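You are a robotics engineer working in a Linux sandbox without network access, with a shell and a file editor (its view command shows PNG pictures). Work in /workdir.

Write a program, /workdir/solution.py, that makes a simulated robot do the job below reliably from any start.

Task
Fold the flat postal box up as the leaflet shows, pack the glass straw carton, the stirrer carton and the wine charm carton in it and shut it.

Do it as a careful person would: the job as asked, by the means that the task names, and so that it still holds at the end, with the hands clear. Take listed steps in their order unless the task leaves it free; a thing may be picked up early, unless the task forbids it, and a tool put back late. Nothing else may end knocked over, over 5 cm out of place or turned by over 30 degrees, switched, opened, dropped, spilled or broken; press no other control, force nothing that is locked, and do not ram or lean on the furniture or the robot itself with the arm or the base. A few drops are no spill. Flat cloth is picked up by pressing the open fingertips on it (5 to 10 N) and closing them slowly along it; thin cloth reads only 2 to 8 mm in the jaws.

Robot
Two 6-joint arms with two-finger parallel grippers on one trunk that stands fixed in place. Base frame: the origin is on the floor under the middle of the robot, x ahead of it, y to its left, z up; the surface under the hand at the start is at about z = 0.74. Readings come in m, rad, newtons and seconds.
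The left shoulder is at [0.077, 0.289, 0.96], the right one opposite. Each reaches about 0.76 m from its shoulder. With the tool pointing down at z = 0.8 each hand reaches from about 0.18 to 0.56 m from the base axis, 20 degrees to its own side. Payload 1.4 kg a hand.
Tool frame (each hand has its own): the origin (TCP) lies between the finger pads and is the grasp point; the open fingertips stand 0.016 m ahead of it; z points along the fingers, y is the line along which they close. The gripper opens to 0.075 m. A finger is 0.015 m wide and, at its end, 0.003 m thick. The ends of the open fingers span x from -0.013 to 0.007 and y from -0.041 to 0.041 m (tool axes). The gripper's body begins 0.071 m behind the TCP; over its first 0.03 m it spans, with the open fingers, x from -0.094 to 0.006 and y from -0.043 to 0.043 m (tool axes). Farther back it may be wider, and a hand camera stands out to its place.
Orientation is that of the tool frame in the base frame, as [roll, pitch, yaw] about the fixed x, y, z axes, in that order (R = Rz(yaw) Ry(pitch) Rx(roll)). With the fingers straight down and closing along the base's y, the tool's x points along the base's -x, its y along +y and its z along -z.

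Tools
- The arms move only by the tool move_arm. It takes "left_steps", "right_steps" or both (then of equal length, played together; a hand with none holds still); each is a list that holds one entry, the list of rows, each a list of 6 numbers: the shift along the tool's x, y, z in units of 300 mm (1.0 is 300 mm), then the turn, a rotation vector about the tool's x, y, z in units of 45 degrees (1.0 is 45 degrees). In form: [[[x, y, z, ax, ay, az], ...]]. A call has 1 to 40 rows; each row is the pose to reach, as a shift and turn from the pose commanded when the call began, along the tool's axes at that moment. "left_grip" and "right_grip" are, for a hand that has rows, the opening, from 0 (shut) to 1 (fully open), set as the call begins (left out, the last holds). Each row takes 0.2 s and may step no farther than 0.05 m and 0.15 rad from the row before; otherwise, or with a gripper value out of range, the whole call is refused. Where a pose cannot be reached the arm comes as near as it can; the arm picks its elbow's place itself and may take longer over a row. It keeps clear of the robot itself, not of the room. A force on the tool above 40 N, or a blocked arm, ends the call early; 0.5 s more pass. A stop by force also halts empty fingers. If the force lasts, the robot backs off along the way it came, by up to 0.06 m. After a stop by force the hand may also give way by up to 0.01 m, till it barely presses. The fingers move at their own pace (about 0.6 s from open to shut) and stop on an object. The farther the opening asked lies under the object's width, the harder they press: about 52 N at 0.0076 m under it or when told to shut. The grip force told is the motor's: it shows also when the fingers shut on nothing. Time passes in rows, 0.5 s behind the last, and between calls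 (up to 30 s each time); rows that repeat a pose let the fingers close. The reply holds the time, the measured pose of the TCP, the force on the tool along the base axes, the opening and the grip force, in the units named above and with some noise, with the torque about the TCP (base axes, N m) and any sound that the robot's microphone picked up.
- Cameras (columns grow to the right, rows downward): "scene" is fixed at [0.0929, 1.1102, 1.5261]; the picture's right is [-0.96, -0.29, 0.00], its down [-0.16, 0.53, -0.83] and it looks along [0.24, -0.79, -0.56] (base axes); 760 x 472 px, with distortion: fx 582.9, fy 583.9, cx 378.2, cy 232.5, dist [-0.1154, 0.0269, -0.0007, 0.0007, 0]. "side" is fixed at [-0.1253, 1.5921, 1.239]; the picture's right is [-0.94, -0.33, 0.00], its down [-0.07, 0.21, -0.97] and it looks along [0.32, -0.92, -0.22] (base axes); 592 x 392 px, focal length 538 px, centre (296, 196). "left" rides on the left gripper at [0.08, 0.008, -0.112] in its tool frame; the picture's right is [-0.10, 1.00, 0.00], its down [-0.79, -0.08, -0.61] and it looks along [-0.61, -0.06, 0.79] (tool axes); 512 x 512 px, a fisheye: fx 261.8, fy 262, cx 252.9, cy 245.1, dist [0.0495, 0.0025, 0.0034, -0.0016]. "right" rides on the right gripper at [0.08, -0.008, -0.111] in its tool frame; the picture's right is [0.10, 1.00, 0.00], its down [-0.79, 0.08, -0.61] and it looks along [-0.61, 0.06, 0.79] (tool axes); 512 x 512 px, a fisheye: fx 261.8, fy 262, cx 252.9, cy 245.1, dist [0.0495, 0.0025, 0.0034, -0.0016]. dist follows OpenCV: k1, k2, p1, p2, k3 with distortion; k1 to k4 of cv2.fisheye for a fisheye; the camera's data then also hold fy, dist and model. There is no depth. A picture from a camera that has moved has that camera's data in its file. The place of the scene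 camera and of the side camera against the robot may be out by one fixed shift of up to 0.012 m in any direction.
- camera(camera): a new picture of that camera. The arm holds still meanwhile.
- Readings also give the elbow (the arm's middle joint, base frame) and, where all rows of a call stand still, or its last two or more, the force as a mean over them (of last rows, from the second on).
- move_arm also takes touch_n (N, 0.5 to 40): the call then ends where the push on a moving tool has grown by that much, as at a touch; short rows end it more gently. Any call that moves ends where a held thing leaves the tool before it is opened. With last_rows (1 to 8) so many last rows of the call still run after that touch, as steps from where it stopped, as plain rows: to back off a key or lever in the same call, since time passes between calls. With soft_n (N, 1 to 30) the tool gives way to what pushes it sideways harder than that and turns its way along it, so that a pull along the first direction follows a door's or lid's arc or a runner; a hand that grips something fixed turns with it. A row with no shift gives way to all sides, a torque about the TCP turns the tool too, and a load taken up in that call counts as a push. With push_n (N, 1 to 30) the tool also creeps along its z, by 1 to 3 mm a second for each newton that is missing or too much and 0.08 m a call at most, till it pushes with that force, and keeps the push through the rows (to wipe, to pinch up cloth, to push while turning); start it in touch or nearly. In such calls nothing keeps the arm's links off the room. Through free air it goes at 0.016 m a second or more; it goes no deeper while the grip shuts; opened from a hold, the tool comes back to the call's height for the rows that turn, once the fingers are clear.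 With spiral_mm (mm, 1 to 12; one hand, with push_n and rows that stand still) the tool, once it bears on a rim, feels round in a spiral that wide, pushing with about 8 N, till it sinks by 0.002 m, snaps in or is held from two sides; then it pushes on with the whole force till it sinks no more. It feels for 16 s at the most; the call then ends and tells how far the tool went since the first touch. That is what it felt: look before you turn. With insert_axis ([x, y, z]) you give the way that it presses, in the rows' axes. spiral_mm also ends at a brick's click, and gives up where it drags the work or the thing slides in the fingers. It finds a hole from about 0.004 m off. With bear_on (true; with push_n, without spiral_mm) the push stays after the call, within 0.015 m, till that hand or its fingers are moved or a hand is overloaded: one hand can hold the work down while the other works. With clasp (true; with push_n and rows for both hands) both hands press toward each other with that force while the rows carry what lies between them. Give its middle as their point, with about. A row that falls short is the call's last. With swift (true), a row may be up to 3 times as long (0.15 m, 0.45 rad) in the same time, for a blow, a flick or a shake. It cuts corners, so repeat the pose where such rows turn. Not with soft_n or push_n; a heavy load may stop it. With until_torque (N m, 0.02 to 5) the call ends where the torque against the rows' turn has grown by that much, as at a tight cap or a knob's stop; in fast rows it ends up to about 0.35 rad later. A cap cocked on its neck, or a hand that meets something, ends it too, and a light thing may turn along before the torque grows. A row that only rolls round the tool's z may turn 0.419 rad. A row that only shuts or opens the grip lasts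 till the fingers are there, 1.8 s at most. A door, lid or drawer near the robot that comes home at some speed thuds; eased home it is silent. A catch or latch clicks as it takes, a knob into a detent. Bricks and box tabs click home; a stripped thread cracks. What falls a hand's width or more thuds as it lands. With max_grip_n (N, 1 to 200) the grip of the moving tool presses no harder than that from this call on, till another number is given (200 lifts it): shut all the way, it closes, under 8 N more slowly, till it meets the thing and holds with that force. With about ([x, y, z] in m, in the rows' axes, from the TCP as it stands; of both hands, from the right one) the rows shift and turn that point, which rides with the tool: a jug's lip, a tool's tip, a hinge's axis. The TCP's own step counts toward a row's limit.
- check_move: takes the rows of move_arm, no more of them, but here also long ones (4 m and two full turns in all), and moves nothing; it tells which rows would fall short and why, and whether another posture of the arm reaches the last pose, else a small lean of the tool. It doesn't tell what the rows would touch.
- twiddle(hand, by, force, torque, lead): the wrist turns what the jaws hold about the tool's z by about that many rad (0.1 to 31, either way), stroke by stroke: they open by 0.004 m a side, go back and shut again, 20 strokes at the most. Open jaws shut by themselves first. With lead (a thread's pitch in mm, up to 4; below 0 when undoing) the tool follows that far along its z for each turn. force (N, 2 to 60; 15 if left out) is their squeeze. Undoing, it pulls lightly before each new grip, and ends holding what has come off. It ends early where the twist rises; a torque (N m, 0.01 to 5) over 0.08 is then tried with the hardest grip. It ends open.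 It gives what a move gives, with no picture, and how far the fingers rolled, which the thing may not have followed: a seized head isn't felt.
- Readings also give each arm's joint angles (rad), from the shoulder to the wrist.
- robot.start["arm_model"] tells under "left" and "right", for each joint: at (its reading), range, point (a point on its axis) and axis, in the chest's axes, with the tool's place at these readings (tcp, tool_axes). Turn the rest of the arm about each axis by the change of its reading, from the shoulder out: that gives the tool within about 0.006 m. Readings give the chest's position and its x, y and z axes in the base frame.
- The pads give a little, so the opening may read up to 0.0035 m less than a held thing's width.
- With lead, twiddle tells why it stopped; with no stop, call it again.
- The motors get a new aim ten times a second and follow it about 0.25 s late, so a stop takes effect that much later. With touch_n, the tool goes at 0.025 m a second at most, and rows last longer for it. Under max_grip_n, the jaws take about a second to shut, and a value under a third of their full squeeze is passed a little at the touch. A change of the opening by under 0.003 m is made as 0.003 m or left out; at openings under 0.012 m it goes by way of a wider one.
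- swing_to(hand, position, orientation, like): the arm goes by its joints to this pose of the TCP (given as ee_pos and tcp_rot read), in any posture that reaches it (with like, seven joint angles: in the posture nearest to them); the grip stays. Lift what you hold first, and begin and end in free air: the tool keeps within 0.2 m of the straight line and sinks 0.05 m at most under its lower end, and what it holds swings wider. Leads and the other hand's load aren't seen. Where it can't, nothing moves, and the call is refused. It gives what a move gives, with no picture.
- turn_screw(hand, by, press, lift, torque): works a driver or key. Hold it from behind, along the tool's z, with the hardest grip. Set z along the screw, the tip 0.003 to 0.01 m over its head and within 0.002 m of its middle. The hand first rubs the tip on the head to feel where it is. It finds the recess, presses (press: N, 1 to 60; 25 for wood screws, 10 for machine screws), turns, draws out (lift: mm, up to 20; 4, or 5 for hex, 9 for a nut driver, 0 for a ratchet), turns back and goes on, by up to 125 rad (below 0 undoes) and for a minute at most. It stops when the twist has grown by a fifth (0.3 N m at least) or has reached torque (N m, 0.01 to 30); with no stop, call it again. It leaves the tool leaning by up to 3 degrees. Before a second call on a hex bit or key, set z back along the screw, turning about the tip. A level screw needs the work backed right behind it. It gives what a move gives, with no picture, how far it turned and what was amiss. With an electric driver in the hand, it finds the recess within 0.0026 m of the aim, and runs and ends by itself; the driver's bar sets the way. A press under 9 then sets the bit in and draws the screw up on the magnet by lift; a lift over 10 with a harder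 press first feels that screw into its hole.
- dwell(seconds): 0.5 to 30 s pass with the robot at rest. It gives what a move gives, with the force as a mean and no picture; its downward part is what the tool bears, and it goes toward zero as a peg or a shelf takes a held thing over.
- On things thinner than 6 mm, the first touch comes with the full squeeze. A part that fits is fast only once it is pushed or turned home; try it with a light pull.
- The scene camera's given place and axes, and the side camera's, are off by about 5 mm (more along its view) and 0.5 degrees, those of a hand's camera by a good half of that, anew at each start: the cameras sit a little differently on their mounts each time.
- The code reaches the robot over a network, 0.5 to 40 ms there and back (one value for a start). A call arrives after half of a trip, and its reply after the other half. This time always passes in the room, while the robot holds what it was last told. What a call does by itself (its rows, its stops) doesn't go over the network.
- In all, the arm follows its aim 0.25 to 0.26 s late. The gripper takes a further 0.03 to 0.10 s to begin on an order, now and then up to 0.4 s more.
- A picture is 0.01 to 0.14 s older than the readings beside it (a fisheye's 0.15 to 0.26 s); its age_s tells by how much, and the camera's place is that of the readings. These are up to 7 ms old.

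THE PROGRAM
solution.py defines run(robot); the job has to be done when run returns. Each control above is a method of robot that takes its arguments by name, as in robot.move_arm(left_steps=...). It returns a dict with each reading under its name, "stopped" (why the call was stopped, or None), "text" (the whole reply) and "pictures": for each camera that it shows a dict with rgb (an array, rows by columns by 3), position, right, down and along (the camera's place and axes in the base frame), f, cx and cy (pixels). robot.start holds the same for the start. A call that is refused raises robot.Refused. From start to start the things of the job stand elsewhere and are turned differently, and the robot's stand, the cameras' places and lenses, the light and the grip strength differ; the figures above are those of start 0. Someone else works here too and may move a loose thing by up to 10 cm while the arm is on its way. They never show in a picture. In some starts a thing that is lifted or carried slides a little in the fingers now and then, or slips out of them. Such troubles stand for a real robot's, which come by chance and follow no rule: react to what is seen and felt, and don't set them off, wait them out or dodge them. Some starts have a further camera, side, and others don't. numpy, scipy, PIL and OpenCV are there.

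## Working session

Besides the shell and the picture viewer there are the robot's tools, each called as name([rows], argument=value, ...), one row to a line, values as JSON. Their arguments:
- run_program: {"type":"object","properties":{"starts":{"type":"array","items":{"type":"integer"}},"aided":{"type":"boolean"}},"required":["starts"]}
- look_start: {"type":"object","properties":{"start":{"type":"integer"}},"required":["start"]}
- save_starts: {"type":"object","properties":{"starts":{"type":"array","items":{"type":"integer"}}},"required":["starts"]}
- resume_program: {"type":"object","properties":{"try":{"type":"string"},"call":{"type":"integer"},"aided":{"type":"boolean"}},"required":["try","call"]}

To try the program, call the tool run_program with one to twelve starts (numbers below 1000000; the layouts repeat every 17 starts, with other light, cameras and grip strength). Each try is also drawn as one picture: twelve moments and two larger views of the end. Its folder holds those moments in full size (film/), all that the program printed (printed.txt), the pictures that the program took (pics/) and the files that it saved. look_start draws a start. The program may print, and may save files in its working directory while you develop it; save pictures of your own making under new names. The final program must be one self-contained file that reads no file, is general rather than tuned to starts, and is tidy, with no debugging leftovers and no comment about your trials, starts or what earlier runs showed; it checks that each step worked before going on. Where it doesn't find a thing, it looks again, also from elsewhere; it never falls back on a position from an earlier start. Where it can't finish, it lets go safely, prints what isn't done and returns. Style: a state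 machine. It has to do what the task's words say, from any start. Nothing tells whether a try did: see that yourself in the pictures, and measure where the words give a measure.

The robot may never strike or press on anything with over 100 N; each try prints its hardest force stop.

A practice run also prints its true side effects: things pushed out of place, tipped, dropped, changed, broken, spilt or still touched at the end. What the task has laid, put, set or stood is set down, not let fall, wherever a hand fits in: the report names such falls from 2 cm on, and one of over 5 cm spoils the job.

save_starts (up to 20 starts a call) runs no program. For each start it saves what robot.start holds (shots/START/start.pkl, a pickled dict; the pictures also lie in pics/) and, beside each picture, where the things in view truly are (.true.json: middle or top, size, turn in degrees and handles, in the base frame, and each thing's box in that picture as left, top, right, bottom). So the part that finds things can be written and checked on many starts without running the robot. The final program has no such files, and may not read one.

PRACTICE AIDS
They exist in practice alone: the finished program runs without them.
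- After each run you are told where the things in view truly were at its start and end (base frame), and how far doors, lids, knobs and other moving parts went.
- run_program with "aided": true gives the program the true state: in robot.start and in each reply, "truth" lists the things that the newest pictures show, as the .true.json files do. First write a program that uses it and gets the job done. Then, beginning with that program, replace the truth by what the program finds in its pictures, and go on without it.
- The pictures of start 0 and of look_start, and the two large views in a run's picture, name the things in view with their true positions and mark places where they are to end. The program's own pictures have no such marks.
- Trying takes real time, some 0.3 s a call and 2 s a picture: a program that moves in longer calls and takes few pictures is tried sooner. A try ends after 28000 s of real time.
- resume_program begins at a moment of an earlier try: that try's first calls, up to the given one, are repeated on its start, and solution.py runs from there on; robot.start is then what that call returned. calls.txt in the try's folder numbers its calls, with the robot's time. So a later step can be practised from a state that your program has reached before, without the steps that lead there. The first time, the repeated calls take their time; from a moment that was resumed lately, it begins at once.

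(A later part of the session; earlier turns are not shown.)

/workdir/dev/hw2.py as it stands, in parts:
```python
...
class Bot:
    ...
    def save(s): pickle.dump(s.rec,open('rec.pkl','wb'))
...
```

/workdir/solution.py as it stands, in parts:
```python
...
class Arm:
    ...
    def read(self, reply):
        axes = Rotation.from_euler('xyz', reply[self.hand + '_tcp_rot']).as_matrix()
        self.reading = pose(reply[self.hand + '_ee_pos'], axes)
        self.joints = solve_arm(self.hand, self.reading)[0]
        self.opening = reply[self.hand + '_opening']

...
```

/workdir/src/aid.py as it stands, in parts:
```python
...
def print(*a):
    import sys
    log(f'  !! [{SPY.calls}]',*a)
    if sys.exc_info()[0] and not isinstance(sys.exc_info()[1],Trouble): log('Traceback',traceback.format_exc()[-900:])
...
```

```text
truly, parts that move: flat postal box left front ear turns from 90 (shut) to 0 (open) degrees: -0 at the start, -60 to 159.8 on the way, 89.6 at the end; flat postal box left side turns from 90 (shut) to 0 (open) degrees: 0 at the start, 0 to 155.4 on the way, 89.8 at the end; flat postal box left back ear turns from 90 (shut) to 0 (open) degrees: 0 at the start, -60 to 161 on the way, 91.9 at the end; flat postal box back wall turns from 90 (shut) to 0 (open) degrees: -0 at the start, -1.6 to 90.2 on the way, 87.9 at the end; flat postal box front wall turns from 90 (shut) to 0 (open) degrees: -0 at the start, -3 to 90.6 on the way, 89.5 at the end; flat postal box wall top turns from 90 (shut) to 0 (open) degrees: -0 at the start, -0.3 to 98.6 on the way, 86.2 at the end; flat postal box left lid wing turns from 90 (shut) to 0 (open) degrees: 0 at the start, 0 to 164.3 on the way, 96.6 at the end; flat postal box inner wall turns from 90 (shut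) to 0 (open) degrees: 0 at the start, 0 to 109.4 on the way, 93 at the end
In state fold_wings: stopped in row 12 (right hand): the arm was blocked (hand on something outside); the commanded pose is now the measured one.

start 646: the program ran to its end; ended at 1806 s after 989 calls; force stops 0; side effects: none; picture: runs/138_start646/film.png
truly, at the start (base frame, m): flat postal box middle [0.393, 0.166, 0.741], turned -92.0 degrees; glass straw carton middle [0.25, -0.158, 0.753], turned 71.0 degrees; flat postal box inside top [0.395, 0.166, 0.743], turned -92.0 degrees; stirrer carton middle [0.319, -0.185, 0.753], turned 68.0 degrees; wine charm carton middle [0.387, -0.213, 0.754], turned 65.0 degrees; white order tray middle [0.319, -0.185, 0.746], turned 68.0 degrees; flat postal box right front ear middle [0.287, 0.041, 0.741], turned to -0.0 degrees (shut 90.0, open 0.0); flat postal box right side middle [0.39, 0.038, 0.741], turned to 0.0 degrees (shut 90.0, open 0.0); flat postal box wall top middle [0.26, 0.17, 0.741], turned to -0.0 degrees (shut 90.0, open 0.0); flat postal box inner wall middle [0.231, 0.171, 0.741], turned to 0.0 degrees (shut 90.0, open 0.0); flat postal box front wall middle [0.29, 0.169, 0.741], turned to -0.0 degrees (shut 90.0, open 0.0); flat postal box right back ear middle [0.492, 0.035, 0.741], turned to 0.0 degrees (shut 90.0, open 0.0); flat postal box left front ear middle [0.295, 0.297, 0.741], turned to -0.0 degrees (shut 90.0, open 0.0); flat postal box left side middle [0.397, 0.294, 0.741], turned to 0.0 degrees (shut 90.0, open 0.0); flat postal box back wall middle [0.497, 0.162, 0.741], turned to -0.0 degrees (shut 90.0, open 0.0); flat postal box right lid wing middle [0.594, 0.042, 0.741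], turned to 0.0 degrees (shut 90.0, open 0.0)
truly, at the end (base frame, m): flat postal box middle [0.355, 0.093, 0.741], turned -9.0 degrees; glass straw carton middle [0.354, 0.105, 0.752], turned 80.0 degrees; flat postal box inside top [0.355, 0.095, 0.743], turned -9.0 degrees; stirrer carton middle [0.399, 0.089, 0.752], turned 80.0 degrees; wine charm carton middle [0.302, 0.111, 0.753], turned 81.0 degrees; white order tray middle [0.319, -0.185, 0.746], turned 68.0 degrees; flat postal box back wall middle [0.367, 0.17, 0.768], turned to 87.9 degrees (shut 90.0, open 0.0); flat postal box left back ear middle [0.294, 0.176, 0.768], turned to 91.5 degrees (shut 90.0, open 0.0); flat postal box wall top middle [0.344, 0.02, 0.795], turned to 86.2 degrees (shut 90.0, open 0.0); flat postal box right back ear middle [0.437, 0.153, 0.768], turned to 91.9 degrees (shut 90.0, open 0.0); flat postal box right front ear middle [0.414, 0.009, 0.768], turned to 89.6 degrees (shut 90.0, open 0.0); flat postal box front wall middle [0.343, 0.017, 0.768], turned to 89.5 degrees (shut 90.0, open 0.0); flat postal box inner wall middle [0.344, 0.024, 0.769], turned to 93.0 degrees (shut 90.0, open 0.0); flat postal box lid flap middle [0.345, 0.028, 0.766], turned to 85.1 degrees (shut 90.0, open 0.0); flat postal box lid middle [0.356, 0.1, 0.791], turned to 94.7 degrees (shut 90.0, open 0.0); flat postal box left front ear middle [0.272, 0.031, 0.768], turned to 89.6 degrees (shut 90.0, open 0.0)
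truly, parts that move: flat postal box right front ear turns from 90 (shut) to 0 (open) degrees: -0 at the start, -75.6 to 160.8 on the way, 89.6 at the end; flat postal box right side turns from 90 (shut) to 0 (open) degrees: 0 at the start, 0 to 160.3 on the way, 90.9 at the end; flat postal box wall top turns from 90 (shut) to 0 (open) degrees: -0 at the start, -0.3 to 98.9 on the way, 86.2 at the end; flat postal box inner wall turns from 90 (shut) to 0 (open) degrees: 0 at the start, 0 to 109.5 on the way, 93 at the end; flat postal box front wall turns from 90 (shut) to 0 (open) degrees: -0 at the start, -3.1 to 90.6 on the way, 89.5 at the end; flat postal box right back ear turns from 90 (shut) to 0 (open) degrees: 0 at the start, -75.6 to 160.9 on the way, 91.9 at the end; flat postal box left front ear turns from 90 (shut) to 0 (open) degrees: -0 at the start, -70.6 to 158 on the way, 89.6 at the end; flat postal box left side turns from 90 (shut) to 0 (open) degrees: 0 at the start, 0 to 158.7 on the way, 89.8 at the end
In state pack: the fingers have not come down beside the wine charm carton.

start 655: the program ran to its end; ended at 1964 s after 1062 calls; force stops 0; side effects: none; picture: runs/138_start655/film.png
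truly, at the start (base frame, m): flat postal box middle [0.425, 0.162, 0.741], turned -11.0 degrees; glass straw carton middle [0.324, -0.163, 0.753], turned 88.0 degrees; flat postal box inside top [0.425, 0.164, 0.743], turned -11.0 degrees; stirrer carton middle [0.399, -0.17, 0.753], turned 85.0 degrees; wine charm carton middle [0.472, -0.176, 0.754], turned 82.0 degrees; flat postal box left front ear middle [0.279, 0.086, 0.741], turned to -0.0 degrees (shut 90.0, open 0.0); white order tray middle [0.399, -0.17, 0.746], turned 85.0 degrees; flat postal box left side middle [0.299, 0.187, 0.741], turned to 0.0 degrees (shut 90.0, open 0.0); flat postal box front wall middle [0.405, 0.061, 0.741], turned to -0.0 degrees (shut 90.0, open 0.0); flat postal box wall top middle [0.399, 0.032, 0.741], turned to -0.0 degrees (shut 90.0, open 0.0); flat postal box inner wall middle [0.393, 0.003, 0.741], turned to 0.0 degrees (shut 90.0, open 0.0); flat postal box left back ear middle [0.319, 0.288, 0.741], turned to 0.0 degrees (shut 90.0, open 0.0); flat postal box back wall middle [0.444, 0.264, 0.741], turned to -0.0 degrees (shut 90.0, open 0.0); flat postal box right front ear middle [0.531, 0.037, 0.741], turned to -0.0 degrees (shut 90.0, open 0.0); flat postal box right side middle [0.55, 0.138, 0.741], turned to 0.0 degrees (shut 90.0, open 0.0); flat postal box left lid wing middle [0.349, 0.386, 0.741], turned to 0.0 degrees (shut 90.0, open 0.0)
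truly, at the end (base frame, m): flat postal box middle [0.365, 0.128, 0.741], turned -9.0 degrees; glass straw carton middle [0.365, 0.138, 0.752], turned 79.0 degrees; flat postal box inside top [0.365, 0.13, 0.743], turned -9.0 degrees; stirrer carton middle [0.411, 0.127, 0.752], turned 81.0 degrees; wine charm carton middle [0.311, 0.145, 0.753], turned 81.0 degrees; white order tray middle [0.399, -0.17, 0.746], turned 85.0 degrees; flat postal box back wall middle [0.377, 0.205, 0.768], turned to 87.9 degrees (shut 90.0, open 0.0); flat postal box left back ear middle [0.304, 0.21, 0.768], turned to 91.7 degrees (shut 90.0, open 0.0); flat postal box right back ear middle [0.447, 0.189, 0.768], turned to 92.0 degrees (shut 90.0, open 0.0); flat postal box lid middle [0.366, 0.135, 0.792], turned to 94.2 degrees (shut 90.0, open 0.0); flat postal box wall top middle [0.354, 0.055, 0.795], turned to 85.2 degrees (shut 90.0, open 0.0); flat postal box left lid wing middle [0.272, 0.146, 0.772], turned to 97.1 degrees (shut 90.0, open 0.0); flat postal box left side middle [0.265, 0.143, 0.768], turned to 89.8 degrees (shut 90.0, open 0.0); flat postal box right front ear middle [0.426, 0.045, 0.768], turned to 89.6 degrees (shut 90.0, open 0.0); flat postal box front wall middle [0.354, 0.052, 0.768], turned to 89.5 degrees (shut 90.0, open 0.0); flat postal box inner wall middle [0.355, 0.059, 0.769], turned to 94.0 degrees (shut 90.0, open 0.0)
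truly, parts that move: flat postal box left front ear turns from 90 (shut) to 0 (open) degrees: -0 at the start, -49.9 to 158.5 on the way, 89.6 at the end; flat postal box left side turns from 90 (shut) to 0 (open) degrees: 0 at the start, 0 to 152.3 on the way, 89.8 at the end; flat postal box front wall turns from 90 (shut) to 0 (open) degrees: -0 at the start, -5.3 to 90.6 on the way, 89.5 at the end; flat postal box wall top turns from 90 (shut) to 0 (open) degrees: -0 at the start, -0.3 to 98.7 on the way, 85.2 at the end; flat postal box inner wall turns from 90 (shut) to 0 (open) degrees: 0 at the start, -0.1 to 109.1 on the way, 94 at the end; flat postal box left back ear turns from 90 (shut) to 0 (open) degrees: 0 at the start, -47.1 to 161.4 on the way, 91.7 at the end; flat postal box back wall turns from 90 (shut) to 0 (open) degrees: -0 at the start, -2.1 to 90.6 on the way, 87.9 at the end; flat postal box right front ear turns from 90 (shut) to 0 (open) degrees: -0 at the start, -73 to 161.2 on the way, 89.6 at the end

start 659: the program ran to its end; ended at 1875 s after 998 calls; force stops 0; side effects: none; picture: runs/138_start659/film.png
truly, at the start (base frame, m): flat postal box middle [0.418, 0.089, 0.741], turned -91.0 degrees; glass straw carton middle [0.461, -0.272, 0.753], turned -100.0 degrees; flat postal box inside top [0.42, 0.089, 0.743], turned -91.0 degrees; stirrer carton middle [0.388, -0.255, 0.753], turned -103.0 degrees; wine charm carton middle [0.317, -0.239, 0.754], turned -106.0 degrees; flat postal box inner wall middle [0.256, 0.093, 0.741], turned to 0.0 degrees (shut 90.0, open 0.0); flat postal box wall top middle [0.285, 0.092, 0.741], turned to -0.0 degrees (shut 90.0, open 0.0); flat postal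 box front wall middle [0.315, 0.091, 0.741], turned to -0.0 degrees (shut 90.0, open 0.0); white order tray middle [0.388, -0.255, 0.746], turned -103.0 degrees; flat postal box right front ear middle [0.313, -0.037, 0.741], turned to -0.0 degrees (shut 90.0, open 0.0); flat postal box right side middle [0.416, -0.039, 0.741], turned to 0.0 degrees (shut 90.0, open 0.0); flat postal box left front ear middle [0.318, 0.219, 0.741], turned to -0.0 degrees (shut 90.0, open 0.0); flat postal box left side middle [0.421, 0.217, 0.741], turned to 0.0 degrees (shut 90.0, open 0.0); flat postal box back wall middle [0.522, 0.087, 0.741], turned to -0.0 degrees (shut 90.0, open 0.0); flat postal box right back ear middle [0.518, -0.041, 0.741], turned to 0.0 degrees (shut 90.0, open 0.0); flat postal box left back ear middle [0.524, 0.215, 0.741], turned to 0.0 degrees (shut 90.0, open 0.0)
truly, at the end (base frame, m): flat postal box middle [0.35, 0.129, 0.741], turned -8.0 degrees; glass straw carton middle [0.352, 0.14, 0.752], turned -98.0 degrees; flat postal box inside top [0.35, 0.131, 0.743], turned -8.0 degrees; stirrer carton middle [0.399, 0.128, 0.752], turned -99.0 degrees; wine charm carton middle [0.296, 0.142, 0.753], turned -98.0 degrees; white order tray middle [0.388, -0.255, 0.746], turned -103.0 degrees; flat postal box back wall middle [0.361, 0.206, 0.768], turned to 87.9 degrees (shut 90.0, open 0.0); flat postal box left back ear middle [0.289, 0.211, 0.768], turned to 92.2 degrees (shut 90.0, open 0.0); flat postal box right back ear middle [0.431, 0.19, 0.768], turned to 92.2 degrees (shut 90.0, open 0.0); flat postal box lid middle [0.351, 0.136, 0.793], turned to 93.2 degrees (shut 90.0, open 0.0); flat postal box wall top middle [0.339, 0.056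, 0.795], turned to 87.7 degrees (shut 90.0, open 0.0); flat postal box left lid wing middle [0.259, 0.147, 0.773], turned to 102.0 degrees (shut 90.0, open 0.0); flat postal box left side middle [0.249, 0.144, 0.768], turned to 90.0 degrees (shut 90.0, open 0.0); flat postal box right front ear middle [0.41, 0.046, 0.768], turned to 89.6 degrees (shut 90.0, open 0.0); flat postal box front wall middle [0.339, 0.053, 0.768], turned to 89.5 degrees (shut 90.0, open 0.0); flat postal box inner wall middle [0.34, 0.06, 0.769], turned to 91.5 degrees (shut 90.0, open 0.0)
truly, parts that move: flat postal box inner wall turns from 90 (shut) to 0 (open) degrees: 0 at the start, -0.1 to 109.7 on the way, 91.5 at the end; flat postal box wall top turns from 90 (shut) to 0 (open) degrees: -0 at the start, -0.1 to 98.5 on the way, 87.7 at the end; flat postal box front wall turns from 90 (shut) to 0 (open) degrees: -0 at the start, -2.8 to 90.6 on the way, 89.5 at the end; flat postal box right front ear turns from 90 (shut) to 0 (open) degrees: -0 at the start, -74.9 to 161 on the way, 89.6 at the end; flat postal box right side turns from 90 (shut) to 0 (open) degrees: 0 at the start, 0 to 160 on the way, 90.4 at the end; flat postal box left front ear turns from 90 (shut) to 0 (open) degrees: -0 at the start, -76 to 160 on the way, 89.6 at the end; flat postal box left side turns from 90 (shut) to 0 (open) degrees: 0 at the start, 0 to 160.4 on the way, 90 at the end; flat postal box back wall turns from 90 (shut) to 0 (open) degrees: -0 at the start, -1.5 to 90.6 on the way, 87.9 at the end

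start 668: the program ran to its end; ended at 1867 s after 982 calls; force stops 1, the hardest at 40 N; side effects: none; picture: runs/138_start668/film.png
truly, at the start (base frame, m): flat postal box middle [0.387, 0.286, 0.741], turned 26.0 degrees; glass straw carton middle [0.244, -0.133, 0.753], turned 90.0 degrees; flat postal box inside top [0.386, 0.287, 0.743], turned 26.0 degrees; stirrer carton middle [0.319, -0.137, 0.753], turned 87.0 degrees; wine charm carton middle [0.392, -0.142, 0.754], turned 84.0 degrees; flat postal box front wall middle [0.433, 0.193, 0.741], turned to -0.0 degrees (shut 90.0, open 0.0); flat postal box wall top middle [0.446, 0.166, 0.741], turned to -0.0 degrees (shut 90.0, open 0.0); flat postal box left side middle [0.272, 0.229, 0.741], turned to 0.0 degrees (shut 90.0, open 0.0); flat postal box left front ear middle [0.317, 0.137, 0.741], turned to -0.0 degrees (shut 90.0, open 0.0); flat postal box inner wall middle [0.459, 0.14, 0.741], turned to 0.0 degrees (shut 90.0, open 0.0); white order tray middle [0.319, -0.137, 0.746], turned 87.0 degrees; flat postal box back wall middle [0.342, 0.379, 0.741], turned to -0.0 degrees (shut 90.0, open 0.0); flat postal box right side middle [0.502, 0.342, 0.741], turned to 0.0 degrees (shut 90.0, open 0.0); flat postal box right front ear middle [0.547, 0.25, 0.741], turned to -0.0 degrees (shut 90.0, open 0.0); flat postal box left back ear middle [0.227, 0.322, 0.741], turned to 0.0 degrees (shut 90.0, open 0.0); flat postal box right back ear middle [0.457, 0.434, 0.741], turned to 0.0 degrees (shut 90.0, open 0.0)
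truly, at the end (base frame, m): flat postal box middle [0.356, 0.147, 0.741], turned -8.0 degrees; glass straw carton middle [0.357, 0.159, 0.752], turned 81.0 degrees; flat postal box inside top [0.356, 0.149, 0.743], turned -8.0 degrees; stirrer carton middle [0.405, 0.143, 0.752], turned 81.0 degrees; wine charm carton middle [0.302, 0.16, 0.753], turned 81.0 degrees; white order tray middle [0.318, -0.137, 0.746], turned 87.0 degrees; flat postal box back wall middle [0.367, 0.224, 0.768], turned to 87.8 degrees (shut 90.0, open 0.0); flat postal box left back ear middle [0.295, 0.229, 0.768], turned to 91.2 degrees (shut 90.0, open 0.0); flat postal box right back ear middle [0.437, 0.208, 0.768], turned to 91.4 degrees (shut 90.0, open 0.0); flat postal box lid middle [0.357, 0.154, 0.793], turned to 93.6 degrees (shut 90.0, open 0.0); flat postal box left lid wing middle [0.263, 0.165, 0.773], turned to 98.0 degrees (shut 90.0, open 0.0); flat postal box left side middle [0.255, 0.162, 0.768], turned to 90.0 degrees (shut 90.0, open 0.0); yellow t-shirt middle [0.58, -0.378, 0.772], its own corners (two of the hem, then the upper outer ends) [[0.575, -0.299, 0.741], [0.583, -0.371, 0.741], [0.481, -0.427, 0.741], [0.656, -0.323, 0.741]], the middle of its top edge [0.557, -0.462, 0.745], 20% lying open; flat postal box right lid wing middle [0.45, 0.137, 0.772], turned to 95.3 degrees (shut 90.0, open 0.0); flat postal box right side middle [0.456, 0.132, 0.768], turned to 90.4 degrees (shut 90.0, open 0.0); flat postal box wall top middle [0.345, 0.074, 0.795], turned to 87.1 degrees (shut 90.0, open 0.0)
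truly, parts that move: flat postal box front wall turns from 90 (shut) to 0 (open) degrees: -0 at the start, -2 to 90.6 on the way, 89.5 at the end; flat postal box wall top turns from 90 (shut) to 0 (open) degrees: -0 at the start, -0.3 to 98.7 on the way, 87.1 at the end; flat postal box left side turns from 90 (shut) to 0 (open) degrees: 0 at the start, 0 to 156.3 on the way, 90 at the end; flat postal box left front ear turns from 90 (shut) to 0 (open) degrees: -0 at the start, -62.8 to 161 on the way, 89.6 at the end; flat postal box inner wall turns from 90 (shut) to 0 (open) degrees: 0 at the start, 0 to 109.5 on the way, 92.2 at the end; flat postal box back wall turns from 90 (shut) to 0 (open) degrees: -0 at the start, -1.8 to 90.6 on the way, 87.8 at the end; flat postal box right side turns from 90 (shut) to 0 (open) degrees: 0 at the start, 0 to 149.2 on the way, 90.4 at the end; flat postal box right front ear turns from 90 (shut) to 0 (open) degrees: -0 at the start, -38 to 159.8 on the way, 89.6 at the end
In state fold_sides: stopped in row 2 (left hand): the force on the tool passed its limit at 40 N (the readings are from after the stop); the commanded pose is now the measured one.
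In state fold_sides: stopped in row 1 (left hand): the arm was blocked (hand on something outside); the commanded pose is now the measured one.
```

```bash
cd /workdir; cp solution.py bak/solution_138.py; md5sum solution.py runs/138_start513/solution.py; python3 - <<'E'
import glob
from PIL import Image, ImageDraw
ds=sorted(glob.glob('/workdir/runs/138_*')); W,H=380,236
M=Image.new('RGB',(4*W,3*H))
for i,d in enumerate(ds):
    im=Image.open(sorted(glob.glob(d+'/film/*.png'))[-1]).convert('RGB').resize((W,H)); ImageDraw.Draw(im).text((4,H-14),d.split('_')[-1],fill=(255,255,0)); M.paste(im,(i%4*W,i//4*H))
M.save('/workdir/v/a.png')
E
```

```text
33f5ae2184eb6828463edc04bcca3413  solution.py
33f5ae2184eb6828463edc04bcca3413  runs/138_start513/solution.py
```

View /workdir/v/a.png

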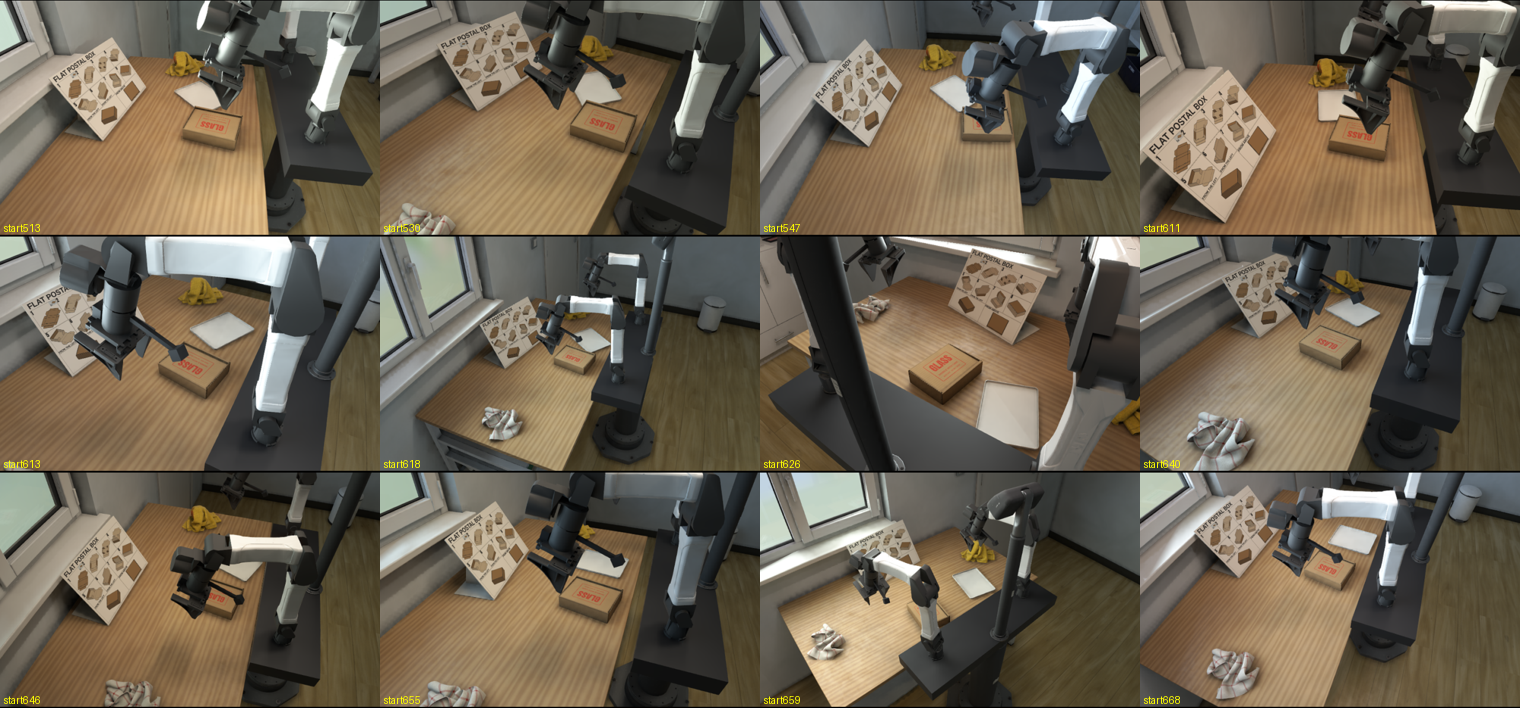

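```bash
cd /workdir && md5sum solution.py bak/solution_138.py && python3 -c "import ast;ast.parse(open('solution.py').read());print('parses')" && wc -l solution.py && grep -nE "open\(|pickle|truth|imwrite|np\.save|np\.load" solution.py | head
```

```text
33f5ae2184eb6828463edc04bcca3413  solution.py
33f5ae2184eb6828463edc04bcca3413  bak/solution_138.py
parses
3013 solution.py
2567:    def reopen(self):
```

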